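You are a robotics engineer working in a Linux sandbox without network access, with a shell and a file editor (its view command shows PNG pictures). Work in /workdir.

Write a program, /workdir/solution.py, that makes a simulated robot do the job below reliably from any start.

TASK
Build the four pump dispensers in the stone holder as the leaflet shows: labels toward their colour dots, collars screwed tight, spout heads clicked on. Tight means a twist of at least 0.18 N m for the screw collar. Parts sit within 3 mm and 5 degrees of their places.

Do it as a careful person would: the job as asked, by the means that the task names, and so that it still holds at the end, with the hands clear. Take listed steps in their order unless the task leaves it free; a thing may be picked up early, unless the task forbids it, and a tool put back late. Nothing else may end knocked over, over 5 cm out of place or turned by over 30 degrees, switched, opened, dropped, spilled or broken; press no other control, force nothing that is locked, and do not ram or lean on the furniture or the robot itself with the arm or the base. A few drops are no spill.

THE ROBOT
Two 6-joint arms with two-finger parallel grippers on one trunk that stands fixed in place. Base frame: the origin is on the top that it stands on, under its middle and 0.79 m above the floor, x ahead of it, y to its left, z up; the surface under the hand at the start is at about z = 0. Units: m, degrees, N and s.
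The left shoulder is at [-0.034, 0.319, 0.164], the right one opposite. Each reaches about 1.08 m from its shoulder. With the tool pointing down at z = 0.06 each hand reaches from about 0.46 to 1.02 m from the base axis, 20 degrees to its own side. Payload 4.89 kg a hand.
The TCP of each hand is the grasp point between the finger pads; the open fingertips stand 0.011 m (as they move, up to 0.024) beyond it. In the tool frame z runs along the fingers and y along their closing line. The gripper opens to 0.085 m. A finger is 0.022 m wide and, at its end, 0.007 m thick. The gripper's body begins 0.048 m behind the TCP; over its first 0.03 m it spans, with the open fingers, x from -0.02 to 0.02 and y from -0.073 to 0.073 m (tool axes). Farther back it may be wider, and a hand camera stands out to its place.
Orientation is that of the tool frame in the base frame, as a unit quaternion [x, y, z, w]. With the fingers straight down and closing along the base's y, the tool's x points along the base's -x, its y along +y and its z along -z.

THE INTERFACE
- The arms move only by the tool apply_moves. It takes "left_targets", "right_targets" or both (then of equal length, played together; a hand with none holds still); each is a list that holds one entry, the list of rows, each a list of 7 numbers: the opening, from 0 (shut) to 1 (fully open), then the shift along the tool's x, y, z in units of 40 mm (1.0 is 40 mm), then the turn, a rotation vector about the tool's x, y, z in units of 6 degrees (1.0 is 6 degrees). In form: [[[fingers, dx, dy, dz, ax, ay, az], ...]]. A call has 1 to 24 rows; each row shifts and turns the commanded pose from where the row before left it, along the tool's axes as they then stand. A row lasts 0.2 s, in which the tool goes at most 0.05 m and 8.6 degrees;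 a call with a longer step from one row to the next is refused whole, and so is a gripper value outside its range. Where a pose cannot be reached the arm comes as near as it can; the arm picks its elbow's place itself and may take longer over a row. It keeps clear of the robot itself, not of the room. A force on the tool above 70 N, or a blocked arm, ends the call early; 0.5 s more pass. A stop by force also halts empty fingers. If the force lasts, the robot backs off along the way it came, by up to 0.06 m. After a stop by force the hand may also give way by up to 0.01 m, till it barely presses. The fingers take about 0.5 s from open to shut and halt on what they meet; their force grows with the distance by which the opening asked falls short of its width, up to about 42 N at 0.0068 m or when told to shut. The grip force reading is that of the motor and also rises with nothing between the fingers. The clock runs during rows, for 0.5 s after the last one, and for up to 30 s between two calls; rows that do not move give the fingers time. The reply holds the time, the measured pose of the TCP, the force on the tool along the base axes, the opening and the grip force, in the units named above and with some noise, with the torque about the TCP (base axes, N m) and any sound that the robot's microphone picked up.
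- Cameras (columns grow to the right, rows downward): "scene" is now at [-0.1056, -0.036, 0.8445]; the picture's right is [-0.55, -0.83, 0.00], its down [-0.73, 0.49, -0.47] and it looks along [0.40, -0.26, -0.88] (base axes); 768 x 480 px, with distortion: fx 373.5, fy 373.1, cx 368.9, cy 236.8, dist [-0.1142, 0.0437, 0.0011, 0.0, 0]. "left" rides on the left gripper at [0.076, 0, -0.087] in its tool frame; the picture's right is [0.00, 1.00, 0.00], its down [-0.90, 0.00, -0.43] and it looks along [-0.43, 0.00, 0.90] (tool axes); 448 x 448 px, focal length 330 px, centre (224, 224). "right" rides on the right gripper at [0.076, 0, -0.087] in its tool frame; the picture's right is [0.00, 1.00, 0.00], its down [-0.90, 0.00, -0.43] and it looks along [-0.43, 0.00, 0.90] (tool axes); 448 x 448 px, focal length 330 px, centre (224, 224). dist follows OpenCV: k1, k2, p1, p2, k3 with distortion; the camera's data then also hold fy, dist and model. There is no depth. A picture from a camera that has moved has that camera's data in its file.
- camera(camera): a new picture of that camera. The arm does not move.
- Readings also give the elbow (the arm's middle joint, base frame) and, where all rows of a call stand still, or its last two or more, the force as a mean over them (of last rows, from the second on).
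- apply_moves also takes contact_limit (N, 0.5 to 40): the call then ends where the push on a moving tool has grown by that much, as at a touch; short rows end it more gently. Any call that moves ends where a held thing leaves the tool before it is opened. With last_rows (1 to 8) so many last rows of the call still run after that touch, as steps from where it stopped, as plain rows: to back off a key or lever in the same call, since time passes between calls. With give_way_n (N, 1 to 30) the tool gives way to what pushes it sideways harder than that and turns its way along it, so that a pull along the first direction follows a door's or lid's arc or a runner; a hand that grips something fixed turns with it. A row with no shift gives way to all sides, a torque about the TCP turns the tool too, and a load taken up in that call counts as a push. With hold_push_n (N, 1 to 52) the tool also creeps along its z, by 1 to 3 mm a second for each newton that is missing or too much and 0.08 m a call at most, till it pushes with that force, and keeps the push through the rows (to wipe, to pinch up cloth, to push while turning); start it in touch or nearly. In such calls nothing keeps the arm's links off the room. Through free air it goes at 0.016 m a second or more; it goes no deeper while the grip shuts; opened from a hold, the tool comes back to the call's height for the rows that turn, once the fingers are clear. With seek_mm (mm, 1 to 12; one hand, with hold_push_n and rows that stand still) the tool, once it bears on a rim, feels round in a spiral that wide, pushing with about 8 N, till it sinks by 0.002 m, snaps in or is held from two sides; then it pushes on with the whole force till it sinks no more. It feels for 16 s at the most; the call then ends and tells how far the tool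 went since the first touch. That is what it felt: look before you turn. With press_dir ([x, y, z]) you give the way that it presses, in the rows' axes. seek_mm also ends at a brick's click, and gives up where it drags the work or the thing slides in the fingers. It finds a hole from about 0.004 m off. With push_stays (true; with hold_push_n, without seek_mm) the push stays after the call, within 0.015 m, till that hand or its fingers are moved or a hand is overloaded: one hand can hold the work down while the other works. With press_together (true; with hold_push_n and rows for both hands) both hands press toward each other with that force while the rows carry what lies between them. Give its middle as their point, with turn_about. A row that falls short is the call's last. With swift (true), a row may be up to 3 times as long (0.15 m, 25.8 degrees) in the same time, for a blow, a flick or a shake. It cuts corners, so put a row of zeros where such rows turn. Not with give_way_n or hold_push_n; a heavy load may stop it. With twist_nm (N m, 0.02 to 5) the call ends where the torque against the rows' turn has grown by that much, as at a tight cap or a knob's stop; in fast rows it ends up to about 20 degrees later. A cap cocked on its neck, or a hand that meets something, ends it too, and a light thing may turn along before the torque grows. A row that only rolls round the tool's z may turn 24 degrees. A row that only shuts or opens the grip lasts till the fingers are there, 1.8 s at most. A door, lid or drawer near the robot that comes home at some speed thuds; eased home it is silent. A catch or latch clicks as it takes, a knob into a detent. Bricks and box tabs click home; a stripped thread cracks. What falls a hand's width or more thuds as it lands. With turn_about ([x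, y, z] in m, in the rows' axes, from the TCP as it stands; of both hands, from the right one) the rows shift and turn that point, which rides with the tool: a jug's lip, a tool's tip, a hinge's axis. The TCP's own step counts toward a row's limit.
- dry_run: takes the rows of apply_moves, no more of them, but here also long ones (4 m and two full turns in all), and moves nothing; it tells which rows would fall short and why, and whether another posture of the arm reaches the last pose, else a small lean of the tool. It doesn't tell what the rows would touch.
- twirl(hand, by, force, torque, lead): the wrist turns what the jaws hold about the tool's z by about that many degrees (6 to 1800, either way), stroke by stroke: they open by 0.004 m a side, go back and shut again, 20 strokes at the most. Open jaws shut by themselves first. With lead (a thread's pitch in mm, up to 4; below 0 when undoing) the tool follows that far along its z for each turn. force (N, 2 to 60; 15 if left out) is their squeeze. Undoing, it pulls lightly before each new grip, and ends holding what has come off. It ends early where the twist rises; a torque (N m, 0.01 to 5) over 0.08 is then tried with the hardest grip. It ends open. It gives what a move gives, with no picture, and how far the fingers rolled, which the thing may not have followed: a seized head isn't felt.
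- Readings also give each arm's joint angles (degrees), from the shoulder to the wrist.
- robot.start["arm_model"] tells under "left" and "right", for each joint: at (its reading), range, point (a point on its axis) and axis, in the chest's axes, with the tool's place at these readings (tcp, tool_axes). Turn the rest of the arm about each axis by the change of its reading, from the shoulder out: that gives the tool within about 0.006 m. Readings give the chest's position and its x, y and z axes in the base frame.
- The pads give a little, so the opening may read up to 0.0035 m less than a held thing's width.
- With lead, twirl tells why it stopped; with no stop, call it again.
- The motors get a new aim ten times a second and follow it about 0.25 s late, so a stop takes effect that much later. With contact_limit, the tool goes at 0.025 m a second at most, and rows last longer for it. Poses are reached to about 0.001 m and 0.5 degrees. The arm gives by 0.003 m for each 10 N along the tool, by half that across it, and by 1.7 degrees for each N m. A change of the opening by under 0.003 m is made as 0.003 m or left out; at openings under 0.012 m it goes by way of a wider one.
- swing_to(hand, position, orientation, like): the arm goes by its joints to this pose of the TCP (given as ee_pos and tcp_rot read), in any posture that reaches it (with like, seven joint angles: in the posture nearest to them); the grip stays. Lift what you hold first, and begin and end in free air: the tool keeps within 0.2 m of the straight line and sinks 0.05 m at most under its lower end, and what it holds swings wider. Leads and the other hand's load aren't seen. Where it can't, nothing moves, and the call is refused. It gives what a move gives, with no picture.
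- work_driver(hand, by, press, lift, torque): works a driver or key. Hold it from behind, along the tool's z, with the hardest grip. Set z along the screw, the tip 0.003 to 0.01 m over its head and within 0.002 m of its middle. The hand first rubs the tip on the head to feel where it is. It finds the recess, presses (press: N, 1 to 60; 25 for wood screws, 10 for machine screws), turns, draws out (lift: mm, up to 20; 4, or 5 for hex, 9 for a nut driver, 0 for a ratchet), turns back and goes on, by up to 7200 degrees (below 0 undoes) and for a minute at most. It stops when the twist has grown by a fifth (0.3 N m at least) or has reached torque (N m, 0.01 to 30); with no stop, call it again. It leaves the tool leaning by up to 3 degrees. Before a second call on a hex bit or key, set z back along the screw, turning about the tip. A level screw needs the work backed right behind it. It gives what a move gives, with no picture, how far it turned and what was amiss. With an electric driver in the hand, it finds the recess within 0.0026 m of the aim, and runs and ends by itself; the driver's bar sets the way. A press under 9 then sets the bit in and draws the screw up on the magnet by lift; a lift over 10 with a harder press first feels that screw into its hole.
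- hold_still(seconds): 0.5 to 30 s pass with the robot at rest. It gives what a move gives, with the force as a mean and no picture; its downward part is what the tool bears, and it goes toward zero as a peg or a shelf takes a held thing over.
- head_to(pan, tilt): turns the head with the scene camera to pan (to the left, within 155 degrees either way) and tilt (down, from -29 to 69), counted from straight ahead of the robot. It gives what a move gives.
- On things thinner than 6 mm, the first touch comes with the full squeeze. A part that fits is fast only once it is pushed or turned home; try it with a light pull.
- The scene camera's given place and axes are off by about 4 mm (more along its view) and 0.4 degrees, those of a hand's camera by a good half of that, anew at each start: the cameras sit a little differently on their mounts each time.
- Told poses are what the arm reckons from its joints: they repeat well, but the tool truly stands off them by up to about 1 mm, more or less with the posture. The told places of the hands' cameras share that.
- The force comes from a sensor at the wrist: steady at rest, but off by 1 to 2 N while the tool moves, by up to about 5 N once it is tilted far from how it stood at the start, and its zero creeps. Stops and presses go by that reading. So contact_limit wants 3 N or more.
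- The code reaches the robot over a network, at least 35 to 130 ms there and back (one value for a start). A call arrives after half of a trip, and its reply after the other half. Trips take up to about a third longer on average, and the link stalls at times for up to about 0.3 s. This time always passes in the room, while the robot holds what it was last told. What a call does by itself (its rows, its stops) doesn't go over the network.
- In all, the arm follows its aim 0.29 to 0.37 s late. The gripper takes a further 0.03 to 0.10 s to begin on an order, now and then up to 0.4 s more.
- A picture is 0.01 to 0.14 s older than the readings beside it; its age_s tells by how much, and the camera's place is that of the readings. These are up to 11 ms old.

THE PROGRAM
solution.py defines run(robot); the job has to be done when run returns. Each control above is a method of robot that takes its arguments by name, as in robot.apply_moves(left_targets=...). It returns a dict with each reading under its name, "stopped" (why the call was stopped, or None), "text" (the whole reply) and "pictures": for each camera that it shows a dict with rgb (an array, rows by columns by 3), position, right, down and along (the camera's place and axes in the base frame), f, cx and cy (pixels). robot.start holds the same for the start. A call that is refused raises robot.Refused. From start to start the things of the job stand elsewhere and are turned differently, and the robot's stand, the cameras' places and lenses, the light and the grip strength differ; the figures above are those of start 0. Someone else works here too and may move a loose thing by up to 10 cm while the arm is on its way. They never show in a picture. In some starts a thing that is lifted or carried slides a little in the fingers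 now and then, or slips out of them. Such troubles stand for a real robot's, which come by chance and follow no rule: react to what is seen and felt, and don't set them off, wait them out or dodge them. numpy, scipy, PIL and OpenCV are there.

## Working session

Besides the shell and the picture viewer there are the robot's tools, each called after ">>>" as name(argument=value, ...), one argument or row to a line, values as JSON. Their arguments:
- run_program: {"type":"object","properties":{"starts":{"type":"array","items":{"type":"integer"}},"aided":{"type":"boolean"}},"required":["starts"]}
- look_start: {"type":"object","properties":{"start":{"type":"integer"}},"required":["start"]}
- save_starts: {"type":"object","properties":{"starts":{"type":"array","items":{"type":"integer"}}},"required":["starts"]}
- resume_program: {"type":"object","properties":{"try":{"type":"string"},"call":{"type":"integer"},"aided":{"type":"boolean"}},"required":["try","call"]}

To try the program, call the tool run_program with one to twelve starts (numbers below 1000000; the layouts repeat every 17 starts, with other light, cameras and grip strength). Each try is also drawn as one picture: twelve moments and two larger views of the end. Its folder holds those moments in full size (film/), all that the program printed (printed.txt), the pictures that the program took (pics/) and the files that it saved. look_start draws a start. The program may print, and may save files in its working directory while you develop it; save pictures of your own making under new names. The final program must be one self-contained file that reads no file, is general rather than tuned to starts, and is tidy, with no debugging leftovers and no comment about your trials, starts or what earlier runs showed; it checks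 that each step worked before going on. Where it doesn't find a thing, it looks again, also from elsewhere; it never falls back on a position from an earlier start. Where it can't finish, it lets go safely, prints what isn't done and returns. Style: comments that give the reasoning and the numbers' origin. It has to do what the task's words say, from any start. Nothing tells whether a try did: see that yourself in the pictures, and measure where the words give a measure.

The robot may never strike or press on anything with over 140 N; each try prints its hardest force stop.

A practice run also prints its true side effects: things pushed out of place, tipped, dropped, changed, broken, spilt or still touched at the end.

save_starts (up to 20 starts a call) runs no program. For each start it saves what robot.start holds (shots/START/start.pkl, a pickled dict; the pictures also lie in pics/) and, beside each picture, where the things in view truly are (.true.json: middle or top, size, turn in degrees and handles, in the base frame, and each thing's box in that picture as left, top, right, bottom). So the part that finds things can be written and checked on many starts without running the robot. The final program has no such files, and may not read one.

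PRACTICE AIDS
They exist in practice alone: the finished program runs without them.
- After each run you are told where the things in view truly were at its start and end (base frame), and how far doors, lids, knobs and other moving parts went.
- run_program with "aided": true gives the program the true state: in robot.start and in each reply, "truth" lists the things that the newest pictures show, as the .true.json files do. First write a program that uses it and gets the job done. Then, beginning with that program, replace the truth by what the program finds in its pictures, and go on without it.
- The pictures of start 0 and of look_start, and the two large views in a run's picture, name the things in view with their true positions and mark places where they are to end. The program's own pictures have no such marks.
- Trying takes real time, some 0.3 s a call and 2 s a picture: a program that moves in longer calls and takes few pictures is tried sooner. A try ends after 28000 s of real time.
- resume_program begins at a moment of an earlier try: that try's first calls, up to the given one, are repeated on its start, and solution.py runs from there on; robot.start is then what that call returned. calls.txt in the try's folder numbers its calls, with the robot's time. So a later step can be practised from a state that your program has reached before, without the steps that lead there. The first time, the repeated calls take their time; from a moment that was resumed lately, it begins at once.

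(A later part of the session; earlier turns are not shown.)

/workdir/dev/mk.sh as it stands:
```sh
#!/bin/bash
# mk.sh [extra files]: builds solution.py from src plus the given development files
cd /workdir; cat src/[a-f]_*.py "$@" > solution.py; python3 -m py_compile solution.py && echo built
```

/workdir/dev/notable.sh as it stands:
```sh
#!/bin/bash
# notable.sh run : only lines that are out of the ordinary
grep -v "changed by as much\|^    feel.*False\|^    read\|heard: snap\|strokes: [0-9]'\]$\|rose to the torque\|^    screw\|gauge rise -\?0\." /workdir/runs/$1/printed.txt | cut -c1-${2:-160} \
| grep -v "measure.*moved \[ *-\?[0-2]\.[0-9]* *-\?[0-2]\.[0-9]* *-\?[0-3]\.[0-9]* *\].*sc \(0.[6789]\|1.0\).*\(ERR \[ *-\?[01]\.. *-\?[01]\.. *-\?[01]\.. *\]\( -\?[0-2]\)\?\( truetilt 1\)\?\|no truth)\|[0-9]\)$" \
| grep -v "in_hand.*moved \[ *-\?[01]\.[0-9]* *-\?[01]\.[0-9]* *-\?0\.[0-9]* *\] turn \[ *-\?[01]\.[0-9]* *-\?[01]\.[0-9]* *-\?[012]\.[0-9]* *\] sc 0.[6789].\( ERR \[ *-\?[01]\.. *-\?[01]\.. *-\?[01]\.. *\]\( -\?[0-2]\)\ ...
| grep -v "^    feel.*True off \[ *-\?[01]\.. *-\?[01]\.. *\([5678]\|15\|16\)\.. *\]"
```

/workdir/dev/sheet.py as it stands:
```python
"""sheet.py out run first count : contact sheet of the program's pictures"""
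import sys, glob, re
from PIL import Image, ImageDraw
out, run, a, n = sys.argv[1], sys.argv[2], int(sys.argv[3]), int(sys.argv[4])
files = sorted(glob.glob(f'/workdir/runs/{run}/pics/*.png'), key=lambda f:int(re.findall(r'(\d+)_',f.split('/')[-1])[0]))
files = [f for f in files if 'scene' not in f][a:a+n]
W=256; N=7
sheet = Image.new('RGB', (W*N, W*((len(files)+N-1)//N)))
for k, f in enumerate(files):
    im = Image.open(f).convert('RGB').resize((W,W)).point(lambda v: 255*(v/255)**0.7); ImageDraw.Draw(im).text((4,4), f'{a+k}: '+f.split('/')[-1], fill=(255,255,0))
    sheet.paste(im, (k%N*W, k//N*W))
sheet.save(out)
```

>>> run_program(
  starts=[116,123],
  aided=true,
)

```text
start 116: the program ran to its end; ended at 1189 s after 398 calls; force stops 0; side effects: none; picture: runs/042_start116/film.png
truly, at the start (base frame, m): stone holder middle [0.248, -0.248, 0.016], turned 14.0 degrees; square bottle middle [0.422, -0.074, 0.053], turned -90.0 degrees; square bottle middle [0.345, 0.004, 0.053], turned -90.0 degrees; square bottle middle [0.422, 0.004, 0.053], turned -90.0 degrees; square bottle middle [0.345, -0.074, 0.053], turned -90.0 degrees; dip tube pump middle [0.211, -0.552, 0.06], turned -87.0 degrees; dip tube pump middle [0.409, -0.541, 0.06], turned -87.0 degrees; spout head middle [0.271, 0.02, 0.016], turned -22.0 degrees; spout head middle [0.265, -0.074, 0.016], turned -90.0 degrees; screw collar middle [0.375, -0.475, 0.015], turned -15.0 degrees; spout head middle [0.19, 0.076, 0.01], turned 146.0 degrees; screw collar middle [0.424, -0.475, 0.015], turned 176.0 degrees; spout head middle [0.208, -0.055, 0.016], turned -70.0 degrees; flip lid middle [0.535, -0.048, 0.179], turned to -0.0 degrees (shut 0.0, open 150.0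); lotion bottle middle [0.535, -0.048, 0.087], turned -90.0 degrees; bottle cap middle [0.561, -0.174, 0.15], turned -87.0 degrees
truly, at the end (base frame, m): stone holder middle [0.248, -0.248, 0.016], turned 14.0 degrees; square bottle middle [0.149, -0.273, 0.057], turned 14.0 degrees; square bottle middle [0.215, -0.257, 0.057], turned 14.0 degrees; square bottle middle [0.282, -0.24, 0.057], turned 14.0 degrees; square bottle middle [0.347, -0.224, 0.057], turned 13.0 degrees; dip tube pump middle [0.215, -0.256, 0.084], turned -163.0 degrees; dip tube pump middle [0.148, -0.273, 0.084], turned 146.0 degrees; screw collar middle [0.347, -0.224, 0.099], turned 152.0 degrees; spout head middle [0.35, -0.233, 0.133], turned 14.0 degrees; screw collar middle [0.282, -0.24, 0.099], turned -148.0 degrees; spout head middle [0.218, -0.266, 0.133], turned 14.0 degrees; screw collar middle [0.149, -0.273, 0.099], turned 165.0 degrees; spout head middle [0.284, -0.25, 0.133], turned 13.0 degrees; screw collar middle [0.215, -0.257, 0.099], turned -53.0 degrees; spout head middle [0.151, -0.283, 0.133], turned 14.0 degrees; spray bottle middle [0.6, 0.45, 0.135], turned -75.0 degrees
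truly, parts that move: flip lid turns from 0 (shut) to 150 (open) degrees: -0 at the start, -0 to -0 on the way, -0 at the end; wipes lid turns from 0 (shut) to 172 (open) degrees: 163.2 at the start, 163.2 to 163.2 on the way, 163.2 at the end
  0. ] 0
    feel #352 t1115 False off [-0.8 -0.5  0.3] f [-0.5  1.9  0.7] w 36.3
    measure pic[83, 84] head moved [-0.1  0.   0. ] -0 sc 0.86 ERR [ 0.5 -0.2  0. ] 0
    feel #355 t1118 False off [-0.5  0.3 -0.3] f [-0.8  1.9  1.5] w 36.3
    feel #357 t1122 False off [-0.3 -0.   0.5] f [-0.6  1.2  0.7] w 36.3
    in_hand pic85 moved [-0.9 -0.  -0.1] turn [0.4 0.6 0.3] sc 0.77 ERR [-0.5 -0.2 -0.1] -0 truetilt 1
    in_hand pic86 moved [-0.1  0.5 -0.3] turn [-0.   1.9  0.4] sc 0.78 ERR [ 0.7  0.4 -0.9] 0 truetilt 1
    measure pic[86] pump moved [0.4 0.7 0. ] 0 sc 0.92 ERR [ 0.4 -0.5 -0. ]
    feel #364 t1135 False off [ 0.3 -0.  -0.5] f [0.2 0.7 1. ] w 20.1
    in_hand pic87 moved [-0.1 -0.   0.2] turn [ 0.1 -0.2 -0.1] sc 0.77 ERR [ 0.7  0.3 -1.1] 0 truetilt 2
    feel #367 t1138 False off [ 0.3 -0.  -0.2] f [-0.1  1.5  0.8] w 20.1
    feel #368 t1139 True off [ 0.3 -0.3 15.4] f [-0.8  1.2 -0.1] w 20.1
      #369 t1141 apply_moves ['heard: snap']
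    feel #369 t1141 False off [ 0.3 -0.3  7.7] f [-1.3  1.  15.2] w 20.1
    measure pic[88] head moved [ 0.1 -0.   0. ] -0 sc 0.69 ERR [-0.1  0.8 -0.5] -1 truetilt 1
PICK #372 t1144 left head [216.9 -50.8   5.6] y-69 heading 21 lean 0 cost 2 -> 0 head [ 148.6 -272.   122.5] y14 cpu 245 real 1425
    measure pic[89] head moved [ 0.6 -0.7  0.4] 0 sc 0.90 ERR [ 0.1 -0.1  0. ] 1
    feel #375 t1154 False off [-0.7  0.6  0.1] f [0.6 1.5 1.5] w 36.0
    measure pic[89, 90] head moved [-0.  -0.1  0. ] -1 sc 0.88 ERR [ 0.1 -0.2  0. ] 0
    feel #378 t1158 False off [-0.1  0.2 -0.2] f [0.1 1.  1.5] w 36.0
    feel #379 t1160 False off [-0.3  0.4 -0.2] f [-0.1  0.9  0.9] w 36.0
    in_hand pic91 moved [-0.3 -0.1 -0.2] turn [ 0.1 -0.6 -0.3] sc 0.80 ERR [-0.3  0.1  0. ] 0
    in_hand pic92 moved [-0.2  0.5 -0.4] turn [0.2 2.2 0.3] sc 0.81 ERR [-0.2 -0.2 -0.8] -0
    measure pic[92] pump moved [-1.1 -0.5  0. ] 0 sc 0.90 ERR [ 0.3 -0.  -0. ]
    feel #386 t1171 False off [0.7 0.9 0. ] f [-0.6  1.4  0.5] w 20.1
    in_hand pic93 moved [ 0.1 -0.  -0.1] turn [-0.2  0.1  0.1] sc 0.75 ERR [ 0.5  0.2 -1.4] -0 truetilt 2
    feel #389 t1174 False off [-0.2 -0.3  0.4] f [-0.4  1.6  0.9] w 20.1
    feel #391 t1177 True off [-0.1 -0.1 15.5] f [-0.3  1.5  0.1] w 20.1
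      #392 t1178 apply_moves ['heard: snap']
    feel #392 t1178 True off [ 0.6 -0.8  8.3] f [-0.2  1.7  2.1] w 20.1
    measure pic[94] head moved [-0.2  0.2  0. ] 1 sc 0.57 ERR [-0.4  0.5 -0.5] 0 truetilt 2
All four dispensers are built.
END #398 t1189 cpu 250 real 1493

start 123: the program ran to its end; ended at 1194 s after 413 calls; force stops 0; side effects: none; picture: runs/042_start123/film.png
truly, at the start (base frame, m): stone holder middle [0.327, -0.336, 0.016], turned 110.0 degrees; square bottle middle [0.42, -0.121, 0.053], turned -90.0 degrees; square bottle middle [0.343, -0.043, 0.053], turned -90.0 degrees; square bottle middle [0.42, -0.043, 0.053], turned -90.0 degrees; square bottle middle [0.324, -0.127, 0.053], turned 54.0 degrees; dip tube pump middle [0.206, -0.593, 0.06], turned -90.0 degrees; screw collar middle [0.225, -0.654, 0.009], turned -74.0 degrees; spout head middle [0.167, 0.014, 0.01], turned -26.0 degrees; spout head middle [0.258, -0.096, 0.016], turned -109.0 degrees; spout head middle [0.318, 0.013, 0.01], turned 85.0 degrees; screw collar middle [0.343, -0.66, 0.009], turned 167.0 degrees; spout head middle [0.201, -0.121, 0.016], turned -90.0 degrees; flip lid middle [0.535, -0.098, 0.179], turned to -0.0 degrees (shut 0.0, open 150.0); lotion bottle middle [0.535, -0.098, 0.087], turned -90.0 degrees; wipes lid middle [0.139, -0.871, 0.055], turned to 163.2 degrees (shut 0.0, open 172.0); bottle cap middle [0.561, -0.224, 0.15], turned -87.0 degrees
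truly, at the end (base frame, m): stone holder middle [0.327, -0.336, 0.016], turned 110.0 degrees; square bottle middle [0.363, -0.431, 0.057], turned 111.0 degrees; square bottle middle [0.339, -0.369, 0.057], turned 111.0 degrees; square bottle middle [0.316, -0.304, 0.057], turned 110.0 degrees; square bottle middle [0.292, -0.24, 0.057], turned 110.0 degrees; screw collar middle [0.316, -0.304, 0.099], turned -4.0 degrees; spout head middle [0.347, -0.365, 0.133], turned 110.0 degrees; screw collar middle [0.339, -0.369, 0.099], turned -163.0 degrees; spout head middle [0.301, -0.237, 0.133], turned 110.0 degrees; screw collar middle [0.292, -0.24, 0.099], turned -27.0 degrees; spout head middle [0.372, -0.428, 0.133], turned 110.0 degrees; screw collar middle [0.363, -0.431, 0.099], turned -177.0 degrees; spout head middle [0.325, -0.301, 0.133], turned 110.0 degrees; spray bottle trigger middle [0.591, 0.435, 0.225], turned to -0.0 degrees (shut 0.0, open 20.0); spray bottle middle [0.6, 0.4, 0.135], turned -75.0 degrees; face cloth middle [0.341, 0.309, 0.003], its own corners [[0.178, 0.459, 0.004], [0.191, 0.157, 0.004], [0.495, 0.165, 0.003], [0.481, 0.467, 0.006]], 100% lying open
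truly, parts that move: flip lid turns from 0 (shut) to 150 (open) degrees: -0 at the start, -0 to -0 on the way, -0 at the end; wipes lid turns from 0 (shut) to 172 (open) degrees: 163.2 at the start, 163.2 to 163.2 on the way, 163.2 at the end; spray bottle trigger turns from 0 (shut) to 20 (open) degrees: -0 at the start, -0 to -0 on the way, -0 at the end

    feel #362 t1099 False off [-0.6 -0.5  0.2] f [-0.5 -0.3 -0.4] w 36.4
    measure pic[90, 91] head moved [ 0.  -0.1  0. ] 0 sc 0.63 ERR [-0.4  0.3  0. ] -0
    feel #365 t1103 False off [-0.4 -0.2 -0.4] f [-0.2 -0.3  0.3] w 36.4
    feel #367 t1106 False off [ 0.7 -0.1  0.2] f [-0.3 -0.4  0.4] w 36.4
    in_hand pic92 moved [-0.2 -0.5 -0.2] turn [ 0.3  1.2 -0.1] sc 0.69 ERR [ 0.1 -0.3 -0. ] -0
    in_hand pic93 moved [-0.   0.1  0.1] turn [ 0.1 -0.  -0.2] sc 0.79 ERR [ 0.6 -0.1 -0.7] -0 truetilt 1
    measure pic[93] pump moved [-1.3 -0.6  0. ] 0 sc 0.82 ERR [-0.  -0.2 -0. ]
    feel #375 t1122 False off [-0.5  0.2  1.5] f [-0.1 -0.3  0. ] w 20.0
    in_hand pic94 moved [ 0.1  0.  -0.1] turn [ 0.1  0.1 -0.2] sc 0.76 ERR [ 0.  -0.1  0.4] 0 truetilt 1
    feel #378 t1126 False off [-0.4  0.2  0.1] f [ 0.  -0.5 -0.2] w 20.0
    feel #380 t1128 True off [ 0.5  0.2 16.1] f [-0.4 -0.2 -1. ] w 20.0
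      #381 t1130 apply_moves ['heard: snap']
    feel #381 t1130 True off [ 0.6 -0.4  8.4] f [-0.7 -0.4  1.3] w 20.0
    measure pic[95] head moved [ 0.7 -0.4  0. ] -0 sc 0.74 ERR [ 1.1 -0.2 -0.5] 0 truetilt 1
PICK #384 t1132 right head [ 211.2 -121.3    5.5] y-90 heading -0 lean 0 cost 3 -> 2 head [ 315.7 -303.8  122.5] y110 cpu 202 real 1339
    measure pic[96] head moved [-0.2  0.7  0.5] 0 sc 0.85 ERR [0.  0.4 0. ] 0
    feel #388 t1152 False off [0.7 1.  0.3] f [-0.2 -0.2  0.3] w 36.8
    measure pic[96, 97] head moved [ 0.2 -0.1  0. ] -0 sc 0.75 ERR [0.2 0.3 0. ] 0
    feel #391 t1156 False off [-0.4 -0.1 -0.2] f [-0.4 -0.1  0.2] w 36.8
    feel #393 t1159 False off [ 0.9 -0.2 -0.3] f [-0.4 -0.7  0.1] w 36.8
    in_hand pic98 moved [-0.3 -0.1  0. ] turn [-0.1  0.2 -0.4] sc 0.81 ERR [-0.1 -0.1 -0.1] 0
    in_hand pic99 moved [-0.3 -0.2 -0.3] turn [0.3 2.  0.2] sc 0.70 ERR [ 0.3  0.  -1.2] 0 truetilt 1
    measure pic[99] pump moved [-0.2 -0.2  0. ] 0 sc 0.86 ERR [ 0.3  0.5 -0. ]
    feel #400 t1173 False off [ 0.4 -0.   0.6] f [-0.1 -0.1  0. ] w 20.0
    in_hand pic100 moved [ 0.1  0.  -0.1] turn [ 0.2 -0.2  0. ] sc 0.71 ERR [ 0.1  0.1 -1.6] -0 truetilt 2
    feel #403 t1176 False off [-0.1  0.6  0.4] f [-0.2 -0.3 -0.1] w 20.0
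    feel #405 t1179 True off [-0.  -0.8 15.8] f [-0.3 -0.1 -1.3] w 20.0
      #406 t1180 apply_moves ['heard: snap']
    feel #406 t1180 True off [0.5 0.9 7.9] f [ 0.1 -0.1  1.7] w 20.0
    measure pic[101] head moved [0.7 0.  0. ] 0 sc 0.74 ERR [ 0.3  0.  -0.5] 1 truetilt 1
All four dispensers are built.
END #413 t1194 cpu 209 real 1430
```

```bash
cd /workdir && dev/notable.sh 042_start116; dev/notable.sh 042_start123; grep -n "PICK.*head" runs/042_start123/printed.txt; awk '/PICK.*head/{c++} c>=1 && c<=2' runs/042_start123/printed.txt | head -70; python3 dev/sheet.py tmp/s.png 041_start123 78 21
```

```text
cameras {'left': (np.float64(0.96), array([ 0.6, -2.3, -1.1])), 'right': (np.float64(0.97), array([ 0.1, -1.1, -0.3]))}
  search holder pic[0, 1, 2, 3, 4] 14s 
      holder [ 247.8 -247.3    0. ] y14 sc 0.64
  search bottle pic[0, 1, 2, 3, 4] 18s 
      bottle [344.6   4.6   5.6] y-1 sc 0.72
      bottle [422.3 -72.9   6.2] y0 sc 0.69
      bottle [345.1 -73.3   5.6] y91 sc 0.67
      bottle [425.5   5.4   3.7] y1 sc 0.57
  search pump pic[0, 1, 2, 3, 4] 3s 
      pump [ 277.1 -548.3    7.9] y0 sc 0.84
      pump [ 211.1 -551.8    8.4] y0 sc 0.80
      pump [ 342.9 -544.2    8.5] y0 sc 0.80
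      pump [ 408.7 -540.3    8.3] y0 sc 0.63
  search collar pic[0, 1, 2, 3, 4] 4s 
      collar [ 209.  -478.8    5.7] y0 sc 0.85
      collar [ 423.9 -474.2    5.8] y0 sc 0.84
      collar [ 374.8 -473.9    6.2] y0 sc 0.82
      collar [ 272.5 -503.9    6.2] y0 sc 0.80
  search head pic[0, 1, 2, 3, 4] 19s 
      head [216.9 -50.8   5.6] y-69 sc 0.85
      head [275.  -73.7   5.5] y-90 sc 0.82
      head [274.5  30.6   5.2] y-22 sc 0.84
      head [183.4  68.8   0.9] y146 sc 0.78
    dots holder [ 247.9 -247.4    0. ] y14  ERR [-0.1  0.6  0. ] -0 [[178, 118, 37], [144, 102, 123], [134, 97, 69], [46, 142, 141]]
PICK #18 t70 left bottle [345.1 -73.3   5.6] y-89 heading 1 lean 0 cost 15 -> 3 bottle [ 347.  -223.3   10. ] y14 cpu 70 real 117
    in_hand pic9 moved [-0.4 -0.5 -0. ] turn [-0.2 -0.5 -0.4] sc 0.58 ERR [ 0.3 -0.5 -0.1] 0
PICK #38 t115 left bottle [425.5   5.4   3.7] y-89 heading 91 lean 0 cost 11 -> 2 bottle [ 281.3 -239.3   10. ] y14 cpu 77 real 174
    measure pic[12] bottle moved [-3.5 -0.   2.3] -1 sc 0.70 ERR [-0.   1.4 -0.5] -1
PICK #57 t153 left bottle [344.6   4.6   5.6] y-91 heading 89 lean 0 cost 3 -> 1 bottle [ 214.4 -255.4   10. ] y14 cpu 90 real 225
PICK #77 t202 left bottle [422.3 -72.9   6.2] y-90 heading 90 lean 0 cost 4 -> 0 bottle [ 148.6 -271.8   10. ] y14 cpu 122 real 294
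PICK #97 t270 left pump [ 277.1 -548.3    7.9] y0 heading 250 lean 35 cost 33 -> 3 pump [ 346.8 -223.5   33. ] y-76 cpu 144 real 362
PICK #117 t322 left pump [ 342.9 -544.2    8.5] y0 heading 260 lean 35 cost 35 -> 2 pump [ 280.7 -239.7   33. ] y-96 cpu 160 real 412
PICK #137 t371 left pump [ 211.1 -551.8    8.4] y0 heading 240 lean 45 cost 39 -> 1 pump [ 214.7 -255.9   33. ] y-76 cpu 180 real 468
    in_hand pic39 moved [-0.5 -0.4  0. ] turn [-0.1  0.1 -0.1] sc 0.54 ERR [-0.3 -0.5  0.3]
    in_hand pic40 moved [ 1.8 -0.  -1.8] turn [-0.1 -1.2 -0.1] sc 0.63 ERR [ 0.1  0.3 -1.6] truetilt 1
PICK #157 t424 left pump [ 408.7 -540.3    8.3] y0 heading 280 lean 35 cost 47 -> 0 pump [ 148.6 -272.    33. ] y-126 cpu 191 real 514
    in_hand pic44 moved [ 0.3  1.  -0.1] turn [ 0.3 -0.6  0.2] sc 0.58 ERR [0.3 0.4 0.1] truetilt 1
PICK #177 t471 left collar [ 209.  -478.8    5.7] y0 heading 220 lean 25 cost 22 -> 3 collar [ 346.8 -223.5   91. ] y-96 cpu 197 real 555
    feel #194 t504 True off [ 0.6 -0.2 19.4] f [0.1 1.9 1.1] w 29.7
PICK #197 t506 left collar [ 272.5 -503.9    6.2] y0 heading 250 lean 25 cost 24 -> 2 collar [ 280.7 -239.7   91. ] y-126 cpu 202 real 592
PICK #217 t544 left collar [ 423.9 -474.2    5.8] y0 heading 330 lean 25 cost 26 -> 1 collar [ 214.7 -255.9   91. ] y144 cpu 207 real 633
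PICK #236 t581 left collar [ 374.8 -473.9    6.2] y0 heading 270 lean 15 cost 19 -> 0 collar [ 148.6 -272.    91. ] y-166 cpu 213 real 671
    in_hand pic65 moved [-0.   0.3  1.5] turn [-0.  0. -0.] sc 0.84 ERR [-0.5  0.1  1.4]
    feel #254 t619 True off [-0.3  0.3 17.4] f [0.3 1.8 1.3] w 29.0
TIGHTEN #257 t622 0
TIGHTEN #268 t720 1
TIGHTEN #279 t821 2
TIGHTEN #290 t920 3
PICK #301 t1021 left head [274.5  30.6   5.2] y-22 heading 68 lean 0 cost 2 -> 3 head [ 346.8 -223.5  122.5] y14 cpu 222 real 1229
    in_hand pic74 moved [ 0.1 -0.1 -0.3] turn [-0.1  0.4  0. ] sc 0.77 ERR [-0.1  1.2 -0.8] 0 truetilt 2
    in_hand pic75 moved [ 0.  -0.1  0. ] turn [ 0.1 -0.4  0. ] sc 0.77 ERR [-0.4  0.7 -0.8] -0 truetilt 2
PICK #324 t1058 left head [183.4  68.8   0.9] y146 heading 236 lean 0 cost 2 -> 2 head [ 280.7 -239.7  122.5] y14 cpu 231 real 1285
    feel #332 t1079 True off [ 0.1 -0.1  4.6] f [-0.1  1.2  1.5] w 36.3
    in_hand pic79 moved [-0.8 -0.9 -0.1] turn [-0.3  2.2 -0.4] sc 0.78 ERR [-1.  -0.2  0.6] 0
    in_hand pic80 moved [-0.2 -0.3 -0.5] turn [ 0.3 -0.3 -0.1] sc 0.79 ERR [0.2 1.2 0.1] 0 truetilt 2
    in_hand pic81 moved [-0.1 -0.3 -0.3] turn [ 0.5 -0.2  0.1] sc 0.74 ERR [-0.  -0.  -0.6] 0 truetilt 2
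PICK #349 t1103 left head [275.  -73.7   5.5] y-90 heading 0 lean 0 cost 3 -> 1 head [ 214.7 -255.9  122.5] y14 cpu 238 real 1351
    in_hand pic87 moved [-0.1 -0.   0.2] turn [ 0.1 -0.2 -0.1] sc 0.77 ERR [ 0.7  0.3 -1.1] 0 truetilt 2
PICK #372 t1144 left head [216.9 -50.8   5.6] y-69 heading 21 lean 0 cost 2 -> 0 head [ 148.6 -272.   122.5] y14 cpu 245 real 1425
    in_hand pic92 moved [-0.2  0.5 -0.4] turn [0.2 2.2 0.3] sc 0.81 ERR [-0.2 -0.2 -0.8] -0
    in_hand pic93 moved [ 0.1 -0.  -0.1] turn [-0.2  0.1  0.1] sc 0.75 ERR [ 0.5  0.2 -1.4] -0 truetilt 2
    measure pic[94] head moved [-0.2  0.2  0. ] 1 sc 0.57 ERR [-0.4  0.5 -0.5] 0 truetilt 2
All four dispensers are built.
END #398 t1189 cpu 250 real 1493
cameras {'left': (np.float64(0.98), array([-0.2, -0.4, -0.9])), 'right': (np.float64(0.97), array([-0.3,  0.9, -2.9]))}
  search holder pic[0, 1, 2, 3, 4] 13s 
      holder [ 326.9 -336.7    0. ] y110 sc 0.73
  search bottle pic[0, 1, 2, 3, 4] 19s 
      bottle [ 420.6 -121.5    7.1] y0 sc 0.80
      bottle [ 324.  -127.3    5.9] y53 sc 0.79
      bottle [343.  -43.3   5.7] y0 sc 0.74
      bottle [421.4 -42.6   5.9] y89 sc 0.62
  search pump pic[0, 1, 2, 3, 4] 2s 
      pump [ 272.  -594.8    7.3] y0 sc 0.96
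      pump [ 205.4 -593.5    8.4] y0 sc 0.82
      pump [ 338.4 -594.7    7.5] y0 sc 0.79
      pump [ 404.6 -594.5    7.7] y0 sc 0.73
  search collar pic[0, 1, 2, 3, 4] 3s 
      collar [ 340.9 -657.8    2.3] y0 sc 0.89
      collar [ 339.6 -537.6    2.3] y0 sc 0.85
      collar [ 282.9 -533.4    2.6] y0 sc 0.83
      collar [ 442.9 -609.4    1.8] y0 sc 0.59
  search head pic[0, 1, 2, 3, 4] 20s 
      head [171.2  23.   -0.7] y-27 sc 0.86
      head [267.3 -99.4   5.5] y-109 sc 0.87
      head [308.1  13.6  -0.4] y85 sc 0.81
      head [ 211.2 -121.3    5.5] y-90 sc 0.81
    dots holder [ 327. -336.    0.] y110  ERR [ 0. -0.  0.] 0 [[179, 112, 16], [142, 96, 109], [130, 88, 57], [39, 131, 126]]
PICK #22 t87 right bottle [ 420.6 -121.5    7.1] y-90 heading -90 lean 0 cost 2 -> 0 bottle [ 362.6 -431.6   10. ] y110 cpu 76 real 135
PICK #43 t144 right bottle [ 323.9 -127.     6. ] y53 heading 143 lean 0 cost 1 -> 3 bottle [ 292.6 -239.9   10. ] y110 cpu 84 real 198
    in_hand pic17 moved [ -0.6   0.5 -23.1] turn [-0.4  0.5 -0.1] sc 0.76 ERR [0.6 0.  0.7] -1 truetilt 1
PICK #63 t186 right bottle [343.  -43.3   5.7] y-90 heading -90 lean 0 cost 13 -> 1 bottle [ 339.2 -367.7   10. ] y110 cpu 92 real 240
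    in_hand pic22 moved [-0.1  0.2 -5.5] turn [ 0.1  0.1 -0.3] sc 0.75 ERR [ 0.5 -0.  -0. ] -0 truetilt 1
PICK #83 t231 right bottle [421.4 -42.6   5.9] y-91 heading -91 lean 0 cost 2 -> 2 bottle [ 315.8 -303.8   10. ] y110 cpu 99 real 285
    measure pic[24, 25] bottle moved [-0.2  0.3  0. ] 0 sc 0.59 ERR [ 0.1  0.1 -0.5] -0
PICK #102 t275 right pump [ 272.  -594.8    7.3] y0 heading 110 lean 0 cost 0 -> 0 pump [ 362.7 -431.5   33. ] y40 cpu 107 real 331
PICK #122 t313 right pump [ 404.6 -594.5    7.7] y0 heading 130 lean 0 cost 0 -> 3 pump [ 292.2 -240.    33. ] y60 cpu 115 real 368
PICK #142 t353 right pump [ 338.4 -594.7    7.5] y0 heading 120 lean 0 cost 0 -> 1 pump [ 339.2 -367.7   33. ] y40 cpu 121 real 405
    measure pic[42] bottle moved [0.2 0.2 0. ] -3 sc 0.56 ERR [ 0.9  0.9 -0.5] -2
PICK #162 t391 right pump [ 205.4 -593.5    8.4] y0 heading 120 lean 0 cost 1 -> 2 pump [ 315.7 -303.8   33. ] y60 cpu 127 real 440
PICK #182 t429 right collar [ 340.9 -657.8    2.3] y0 heading 120 lean 0 cost 0 -> 0 collar [ 362.7 -431.5   91. ] y30 cpu 132 real 474
    feel #198 t460 True off [-0.3  0.2 19.3] f [-0.5  0.   1.4] w 29.5
PICK #201 t462 right collar [ 339.6 -537.6    2.3] y0 heading 110 lean 0 cost 1 -> 3 collar [ 292.2 -240.    91. ] y80 cpu 139 real 508
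PICK #220 t497 right collar [ 282.9 -533.4    2.6] y0 heading 100 lean 15 cost 12 -> 1 collar [ 339.2 -367.7   91. ] y60 cpu 145 real 542
    measure pic[59, 60] collar moved [-0.   0.2  0. ] 0 sc 0.59 ERR [ 0.8 -0.3 -0.5]
    in_hand pic62 moved [-0.5  0.1  2.2] turn [0.4 0.1 0.1] sc 0.84 ERR [0.7 0.  1.6] truetilt 1
    feel #236 t530 True off [-0.2  0.3 20.2] f [-0.7 -0.4 -0.5] w 30.0
PICK #239 t532 right collar [ 442.9 -609.4    1.8] y0 heading 140 lean 0 cost 14 -> 2 collar [ 315.7 -303.8   91. ] y40 cpu 149 real 573
    measure pic[64] collar [ 442.9 -609.4    1.8] y0 -> NONE (no truth)
    measure pic[64, 65] collar [ 442.9 -609.4    1.8] y0 -> NONE (no truth)
  TIDY #244 t542 [ 443.4 -609.8   59.9]
Trouble: a collar is not where it was.
  search collar pic[66] 5s 
      collar [ 246.6 -642.8   19.4] y85 tilt98 sc 0.72
      collar [ 500.5 -851.2   21.2] y-4 tilt92 sc 0.57
      collar [ 522.5 -696.8   20.8] y65 tilt103 sc 0.61
  EXAMINE #251 t558 collar [ 246.6 -642.8   19.4] y85 tilt98 -> collar [ 225.6 -654.2    0. ] y-86 fallen False sc 0.85 ERR [ 0.6 -0.2 -0.5]
PICK #251 t558 right collar [ 225.6 -654.2    0. ] y-86 heading 94 lean 0 cost 5 -> 2 collar [ 315.7 -303.8   91. ] y0 cpu 167 real 608
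    feel #266 t600 True off [ 0.7 -0.  19.5] f [-0.3 -0.1  0.1] w 29.5
TIGHTEN #269 t602 0
TIGHTEN #280 t705 1
TIGHTEN #291 t804 2
TIGHTEN #302 t904 3
PICK #312 t1003 right head [308.1  13.6  -0.4] y85 heading 175 lean 0 cost 2 -> 0 head [ 362.7 -431.5  122.5] y110 cpu 177 real 1159
    feel #319 t1020 True off [0.  0.3 3. ] f [-0.7 -0.6 -0.1] w 36.4
    in_hand pic81 moved [ 0.3  0.  -0.5] turn [-0.   0.2  0.5] sc 0.73 ERR [ 0.  -0.5 -0.6] -1 truetilt 2
    in_hand pic82 moved [ 0.3  0.2 -0.4] turn [-0.1 -0.3 -0.7] sc 0.75 ERR [ 0.1 -0.1 -1.2] -0 truetilt 2
    feel #333 t1041 True off [ 0.3  0.2 11.9] f [-0.1 -0.1 -1. ] w 20.0
PICK #336 t1044 right head [267.3 -99.4   5.5] y-109 heading -19 lean 0 cost 3 -> 3 head [ 292.2 -240.   122.5] y110 cpu 187 real 1214
    in_hand pic88 moved [-0.3 -0.2  0. ] turn [0.1 1.1 0.2] sc 0.67 ERR [ 0.7  0.3 -2.2] -0 truetilt 1
    feel #355 t1084 True off [ 0.2 -0.1 14.7] f [ 0.   0.  -0.6] w 20.0
PICK #359 t1088 right head [171.2  23.   -0.7] y-27 heading 243 lean 0 cost 3 -> 1 head [ 339.2 -367.7  122.5] y110 cpu 195 real 1275
PICK #384 t1132 right head [ 211.2 -121.3    5.5] y-90 heading -0 lean 0 cost 3 -> 2 head [ 315.7 -303.8  122.5] y110 cpu 202 real 1339
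    in_hand pic99 moved [-0.3 -0.2 -0.3] turn [0.3 2.  0.2] sc 0.70 ERR [ 0.3  0.  -1.2] 0 truetilt 1
    in_hand pic100 moved [ 0.1  0.  -0.1] turn [ 0.2 -0.2  0. ] sc 0.71 ERR [ 0.1  0.1 -1.6] -0 truetilt 2
All four dispensers are built.
END #413 t1194 cpu 209 real 1430
34:PICK #22 t87 right bottle [ 420.6 -121.5    7.1] y-90 heading -90 lean 0 cost 2 -> 0 bottle [ 362.6 -431.6   10. ] y110 cpu 76 real 135
46:PICK #43 t144 right bottle [ 323.9 -127.     6. ] y53 heading 143 lean 0 cost 1 -> 3 bottle [ 292.6 -239.9   10. ] y110 cpu 84 real 198
58:PICK #63 t186 right bottle [343.  -43.3   5.7] y-90 heading -90 lean 0 cost 13 -> 1 bottle [ 339.2 -367.7   10. ] y110 cpu 92 real 240
70:PICK #83 t231 right bottle [421.4 -42.6   5.9] y-91 heading -91 lean 0 cost 2 -> 2 bottle [ 315.8 -303.8   10. ] y110 cpu 99 real 285
82:PICK #102 t275 right pump [ 272.  -594.8    7.3] y0 heading 110 lean 0 cost 0 -> 0 pump [ 362.7 -431.5   33. ] y40 cpu 107 real 331
94:PICK #122 t313 right pump [ 404.6 -594.5    7.7] y0 heading 130 lean 0 cost 0 -> 3 pump [ 292.2 -240.    33. ] y60 cpu 115 real 368
106:PICK #142 t353 right pump [ 338.4 -594.7    7.5] y0 heading 120 lean 0 cost 0 -> 1 pump [ 339.2 -367.7   33. ] y40 cpu 121 real 405
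118:PICK #162 t391 right pump [ 205.4 -593.5    8.4] y0 heading 120 lean 0 cost 1 -> 2 pump [ 315.7 -303.8   33. ] y60 cpu 127 real 440
130:PICK #182 t429 right collar [ 340.9 -657.8    2.3] y0 heading 120 lean 0 cost 0 -> 0 collar [ 362.7 -431.5   91. ] y30 cpu 132 real 474
142:PICK #201 t462 right collar [ 339.6 -537.6    2.3] y0 heading 110 lean 0 cost 1 -> 3 collar [ 292.2 -240.    91. ] y80 cpu 139 real 508
154:PICK #220 t497 right collar [ 282.9 -533.4    2.6] y0 heading 100 lean 15 cost 12 -> 1 collar [ 339.2 -367.7   91. ] y60 cpu 145 real 542
166:PICK #239 t532 right collar [ 442.9 -609.4    1.8] y0 heading 140 lean 0 cost 14 -> 2 collar [ 315.7 -303.8   91. ] y40 cpu 149 real 573
178:PICK #251 t558 right collar [ 225.6 -654.2    0. ] y-86 heading 94 lean 0 cost 5 -> 2 collar [ 315.7 -303.8   91. ] y0 cpu 167 real 608
222:PICK #312 t1003 right head [308.1  13.6  -0.4] y85 heading 175 lean 0 cost 2 -> 0 head [ 362.7 -431.5  122.5] y110 cpu 177 real 1159
238:PICK #336 t1044 right head [267.3 -99.4   5.5] y-109 heading -19 lean 0 cost 3 -> 3 head [ 292.2 -240.   122.5] y110 cpu 187 real 1214
254:PICK #359 t1088 right head [171.2  23.   -0.7] y-27 heading 243 lean 0 cost 3 -> 1 head [ 339.2 -367.7  122.5] y110 cpu 195 real 1275
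270:PICK #384 t1132 right head [ 211.2 -121.3    5.5] y-90 heading -0 lean 0 cost 3 -> 2 head [ 315.7 -303.8  122.5] y110 cpu 202 real 1339
PICK #22 t87 right bottle [ 420.6 -121.5    7.1] y-90 heading -90 lean 0 cost 2 -> 0 bottle [ 362.6 -431.6   10. ] y110 cpu 76 real 135
    measure pic[9] bottle moved [-0.3  0.7 -1.1] 0 sc 0.84 ERR [ 0.3  0.2 -0.5] 0
    feel #27 t111 False off [-0.5 -0.2 -0.9] f [0.1 0.1 0.2] w 60.1
    measure pic[9, 10] bottle moved [-0.3  0.2  0. ] 0 sc 0.77 ERR [-0.1  0.4 -0.5] 0
    feel #30 t115 False off [ 0.3 -0.2  0.2] f [-0.4 -0.1  0.3] w 60.1
    feel #31 t118 False off [ 0.3 -0.1 -0. ] f [-0.1 -0.1  0.4] w 60.1
    in_hand pic11 moved [-0.2  0.2  0. ] turn [-0.2 -0.6  0.4] sc 0.82 ERR [ 0.1  0.1 -0.1] 0
    in_hand pic12 moved [-0.1 -0.4 -0.3] turn [ 0.1 -0.1 -0. ] sc 0.75 ERR [ 0.2 -0.5 -0.4] 0 truetilt 1
    measure pic[12] holder moved [0.8 0.4 0. ] -0 sc 0.69 ERR [0.8 0.3 0. ] 0
    feel #38 t137 False off [-0.1 -0.1  1.3] f [-0.2  0.3 -0.1] w 44.0
    feel #40 t141 True off [-0.  -0.4  7.3] f [0.  0.4 1.7] w 44.0
    measure pic[13] bottle moved [-0.3  0.9  0. ] -0 sc 0.87 ERR [-0.3  0.5 -0.5] -0
PICK #43 t144 right bottle [ 323.9 -127.     6. ] y53 heading 143 lean 0 cost 1 -> 3 bottle [ 292.6 -239.9   10. ] y110 cpu 84 real 198
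    measure pic[14] bottle moved [0.3 0.4 0. ] 0 sc 0.78 ERR [ 0.2  0.4 -0.5] -1
    feel #46 t153 False off [ 0.8  0.1 -0.4] f [-0.2  0.   0.5] w 60.1
    measure pic[14, 15] bottle moved [-0.2 -0.1 -0. ] -0 sc 0.64 ERR [ 0.   0.2 -0.5] -1
    feel #49 t157 False off [ 1.1  0.1 -0.4] f [-0.3  0.1  0. ] w 60.1
    feel #51 t162 False off [-0.2  0.1  0.2] f [-0.3 -0.3  0.1] w 60.1
    in_hand pic16 moved [ 0.1 -0.4  0.1] turn [ 0.2 -0.3  0.4] sc 0.65 ERR [-0.  -0.  -0.1] -2
    in_hand pic17 moved [ -0.6   0.5 -23.1] turn [-0.4  0.5 -0.1] sc 0.76 ERR [0.6 0.  0.7] -1 truetilt 1
    measure pic[17] holder moved [-0.4 -0.1  0. ] 0 sc 0.71 ERR [0.4 0.2 0. ] 0
    feel #58 t179 False off [ 0.3  0.  -1.3] f [-0.4 -0.1 -0.1] w 44.0
    feel #60 t183 True off [0.2 0.1 7.8] f [-0.1  0.   1. ] w 44.0
    measure pic[18] bottle moved [-0.4  0.4  0. ] -0 sc 0.86 ERR [-0.2  0.4 -0.5] -1
```

View /workdir/tmp/s.png

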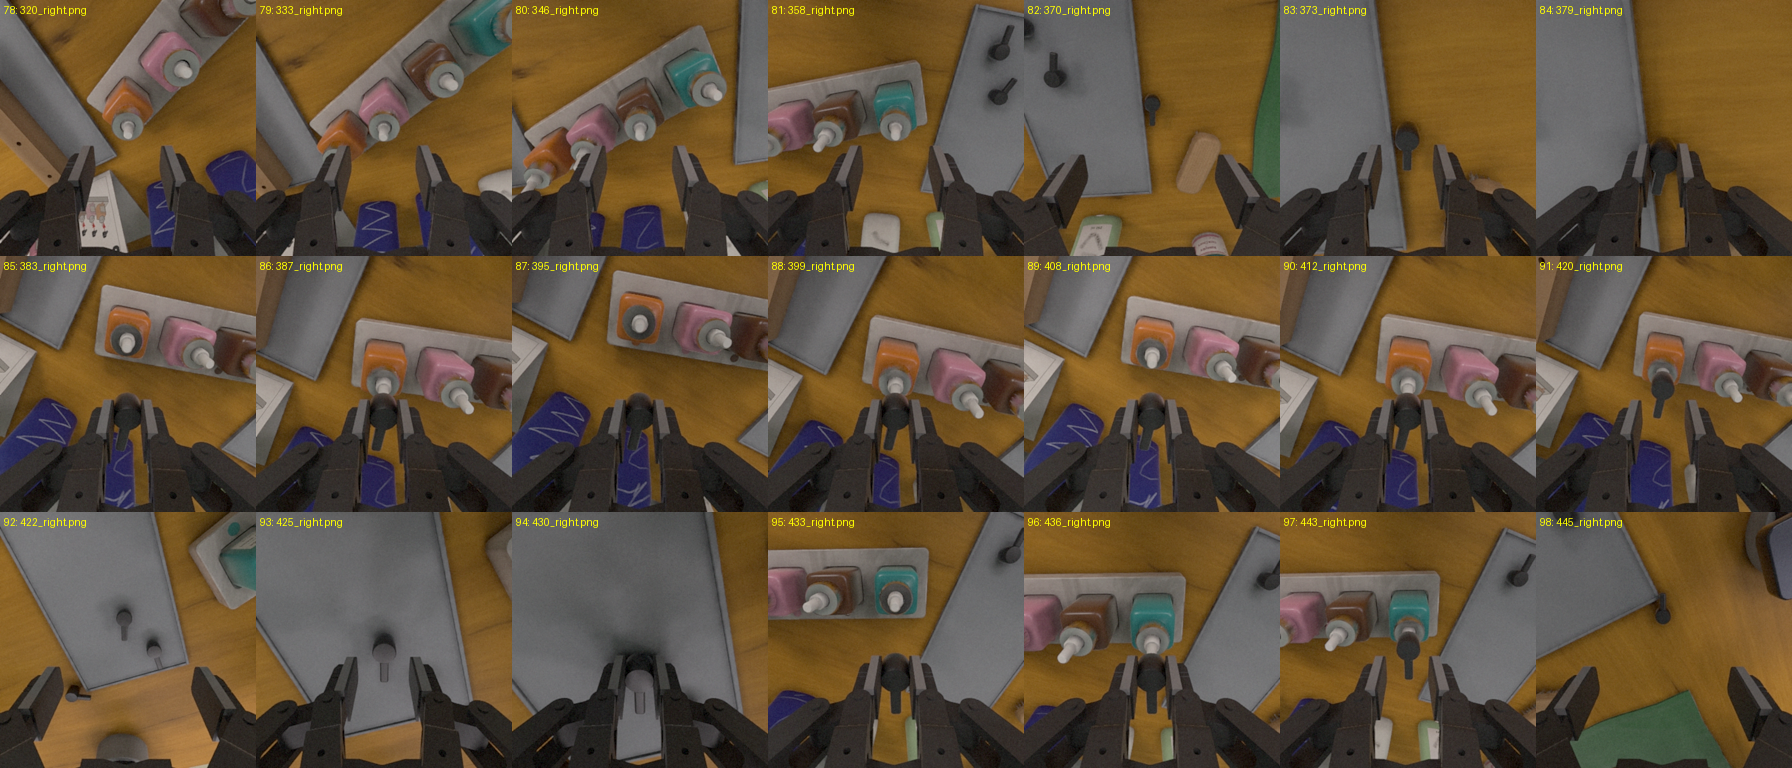

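```bash
cd /workdir && dev/mk.sh && md5sum solution.py && awk 'length>120' solution.py | wc -l; grep -n -i "truth\|debug\|pickle\|open(" solution.py
```

```text
built
8aaa5d3fd7b61d633489339be49e1112  solution.py
0
```

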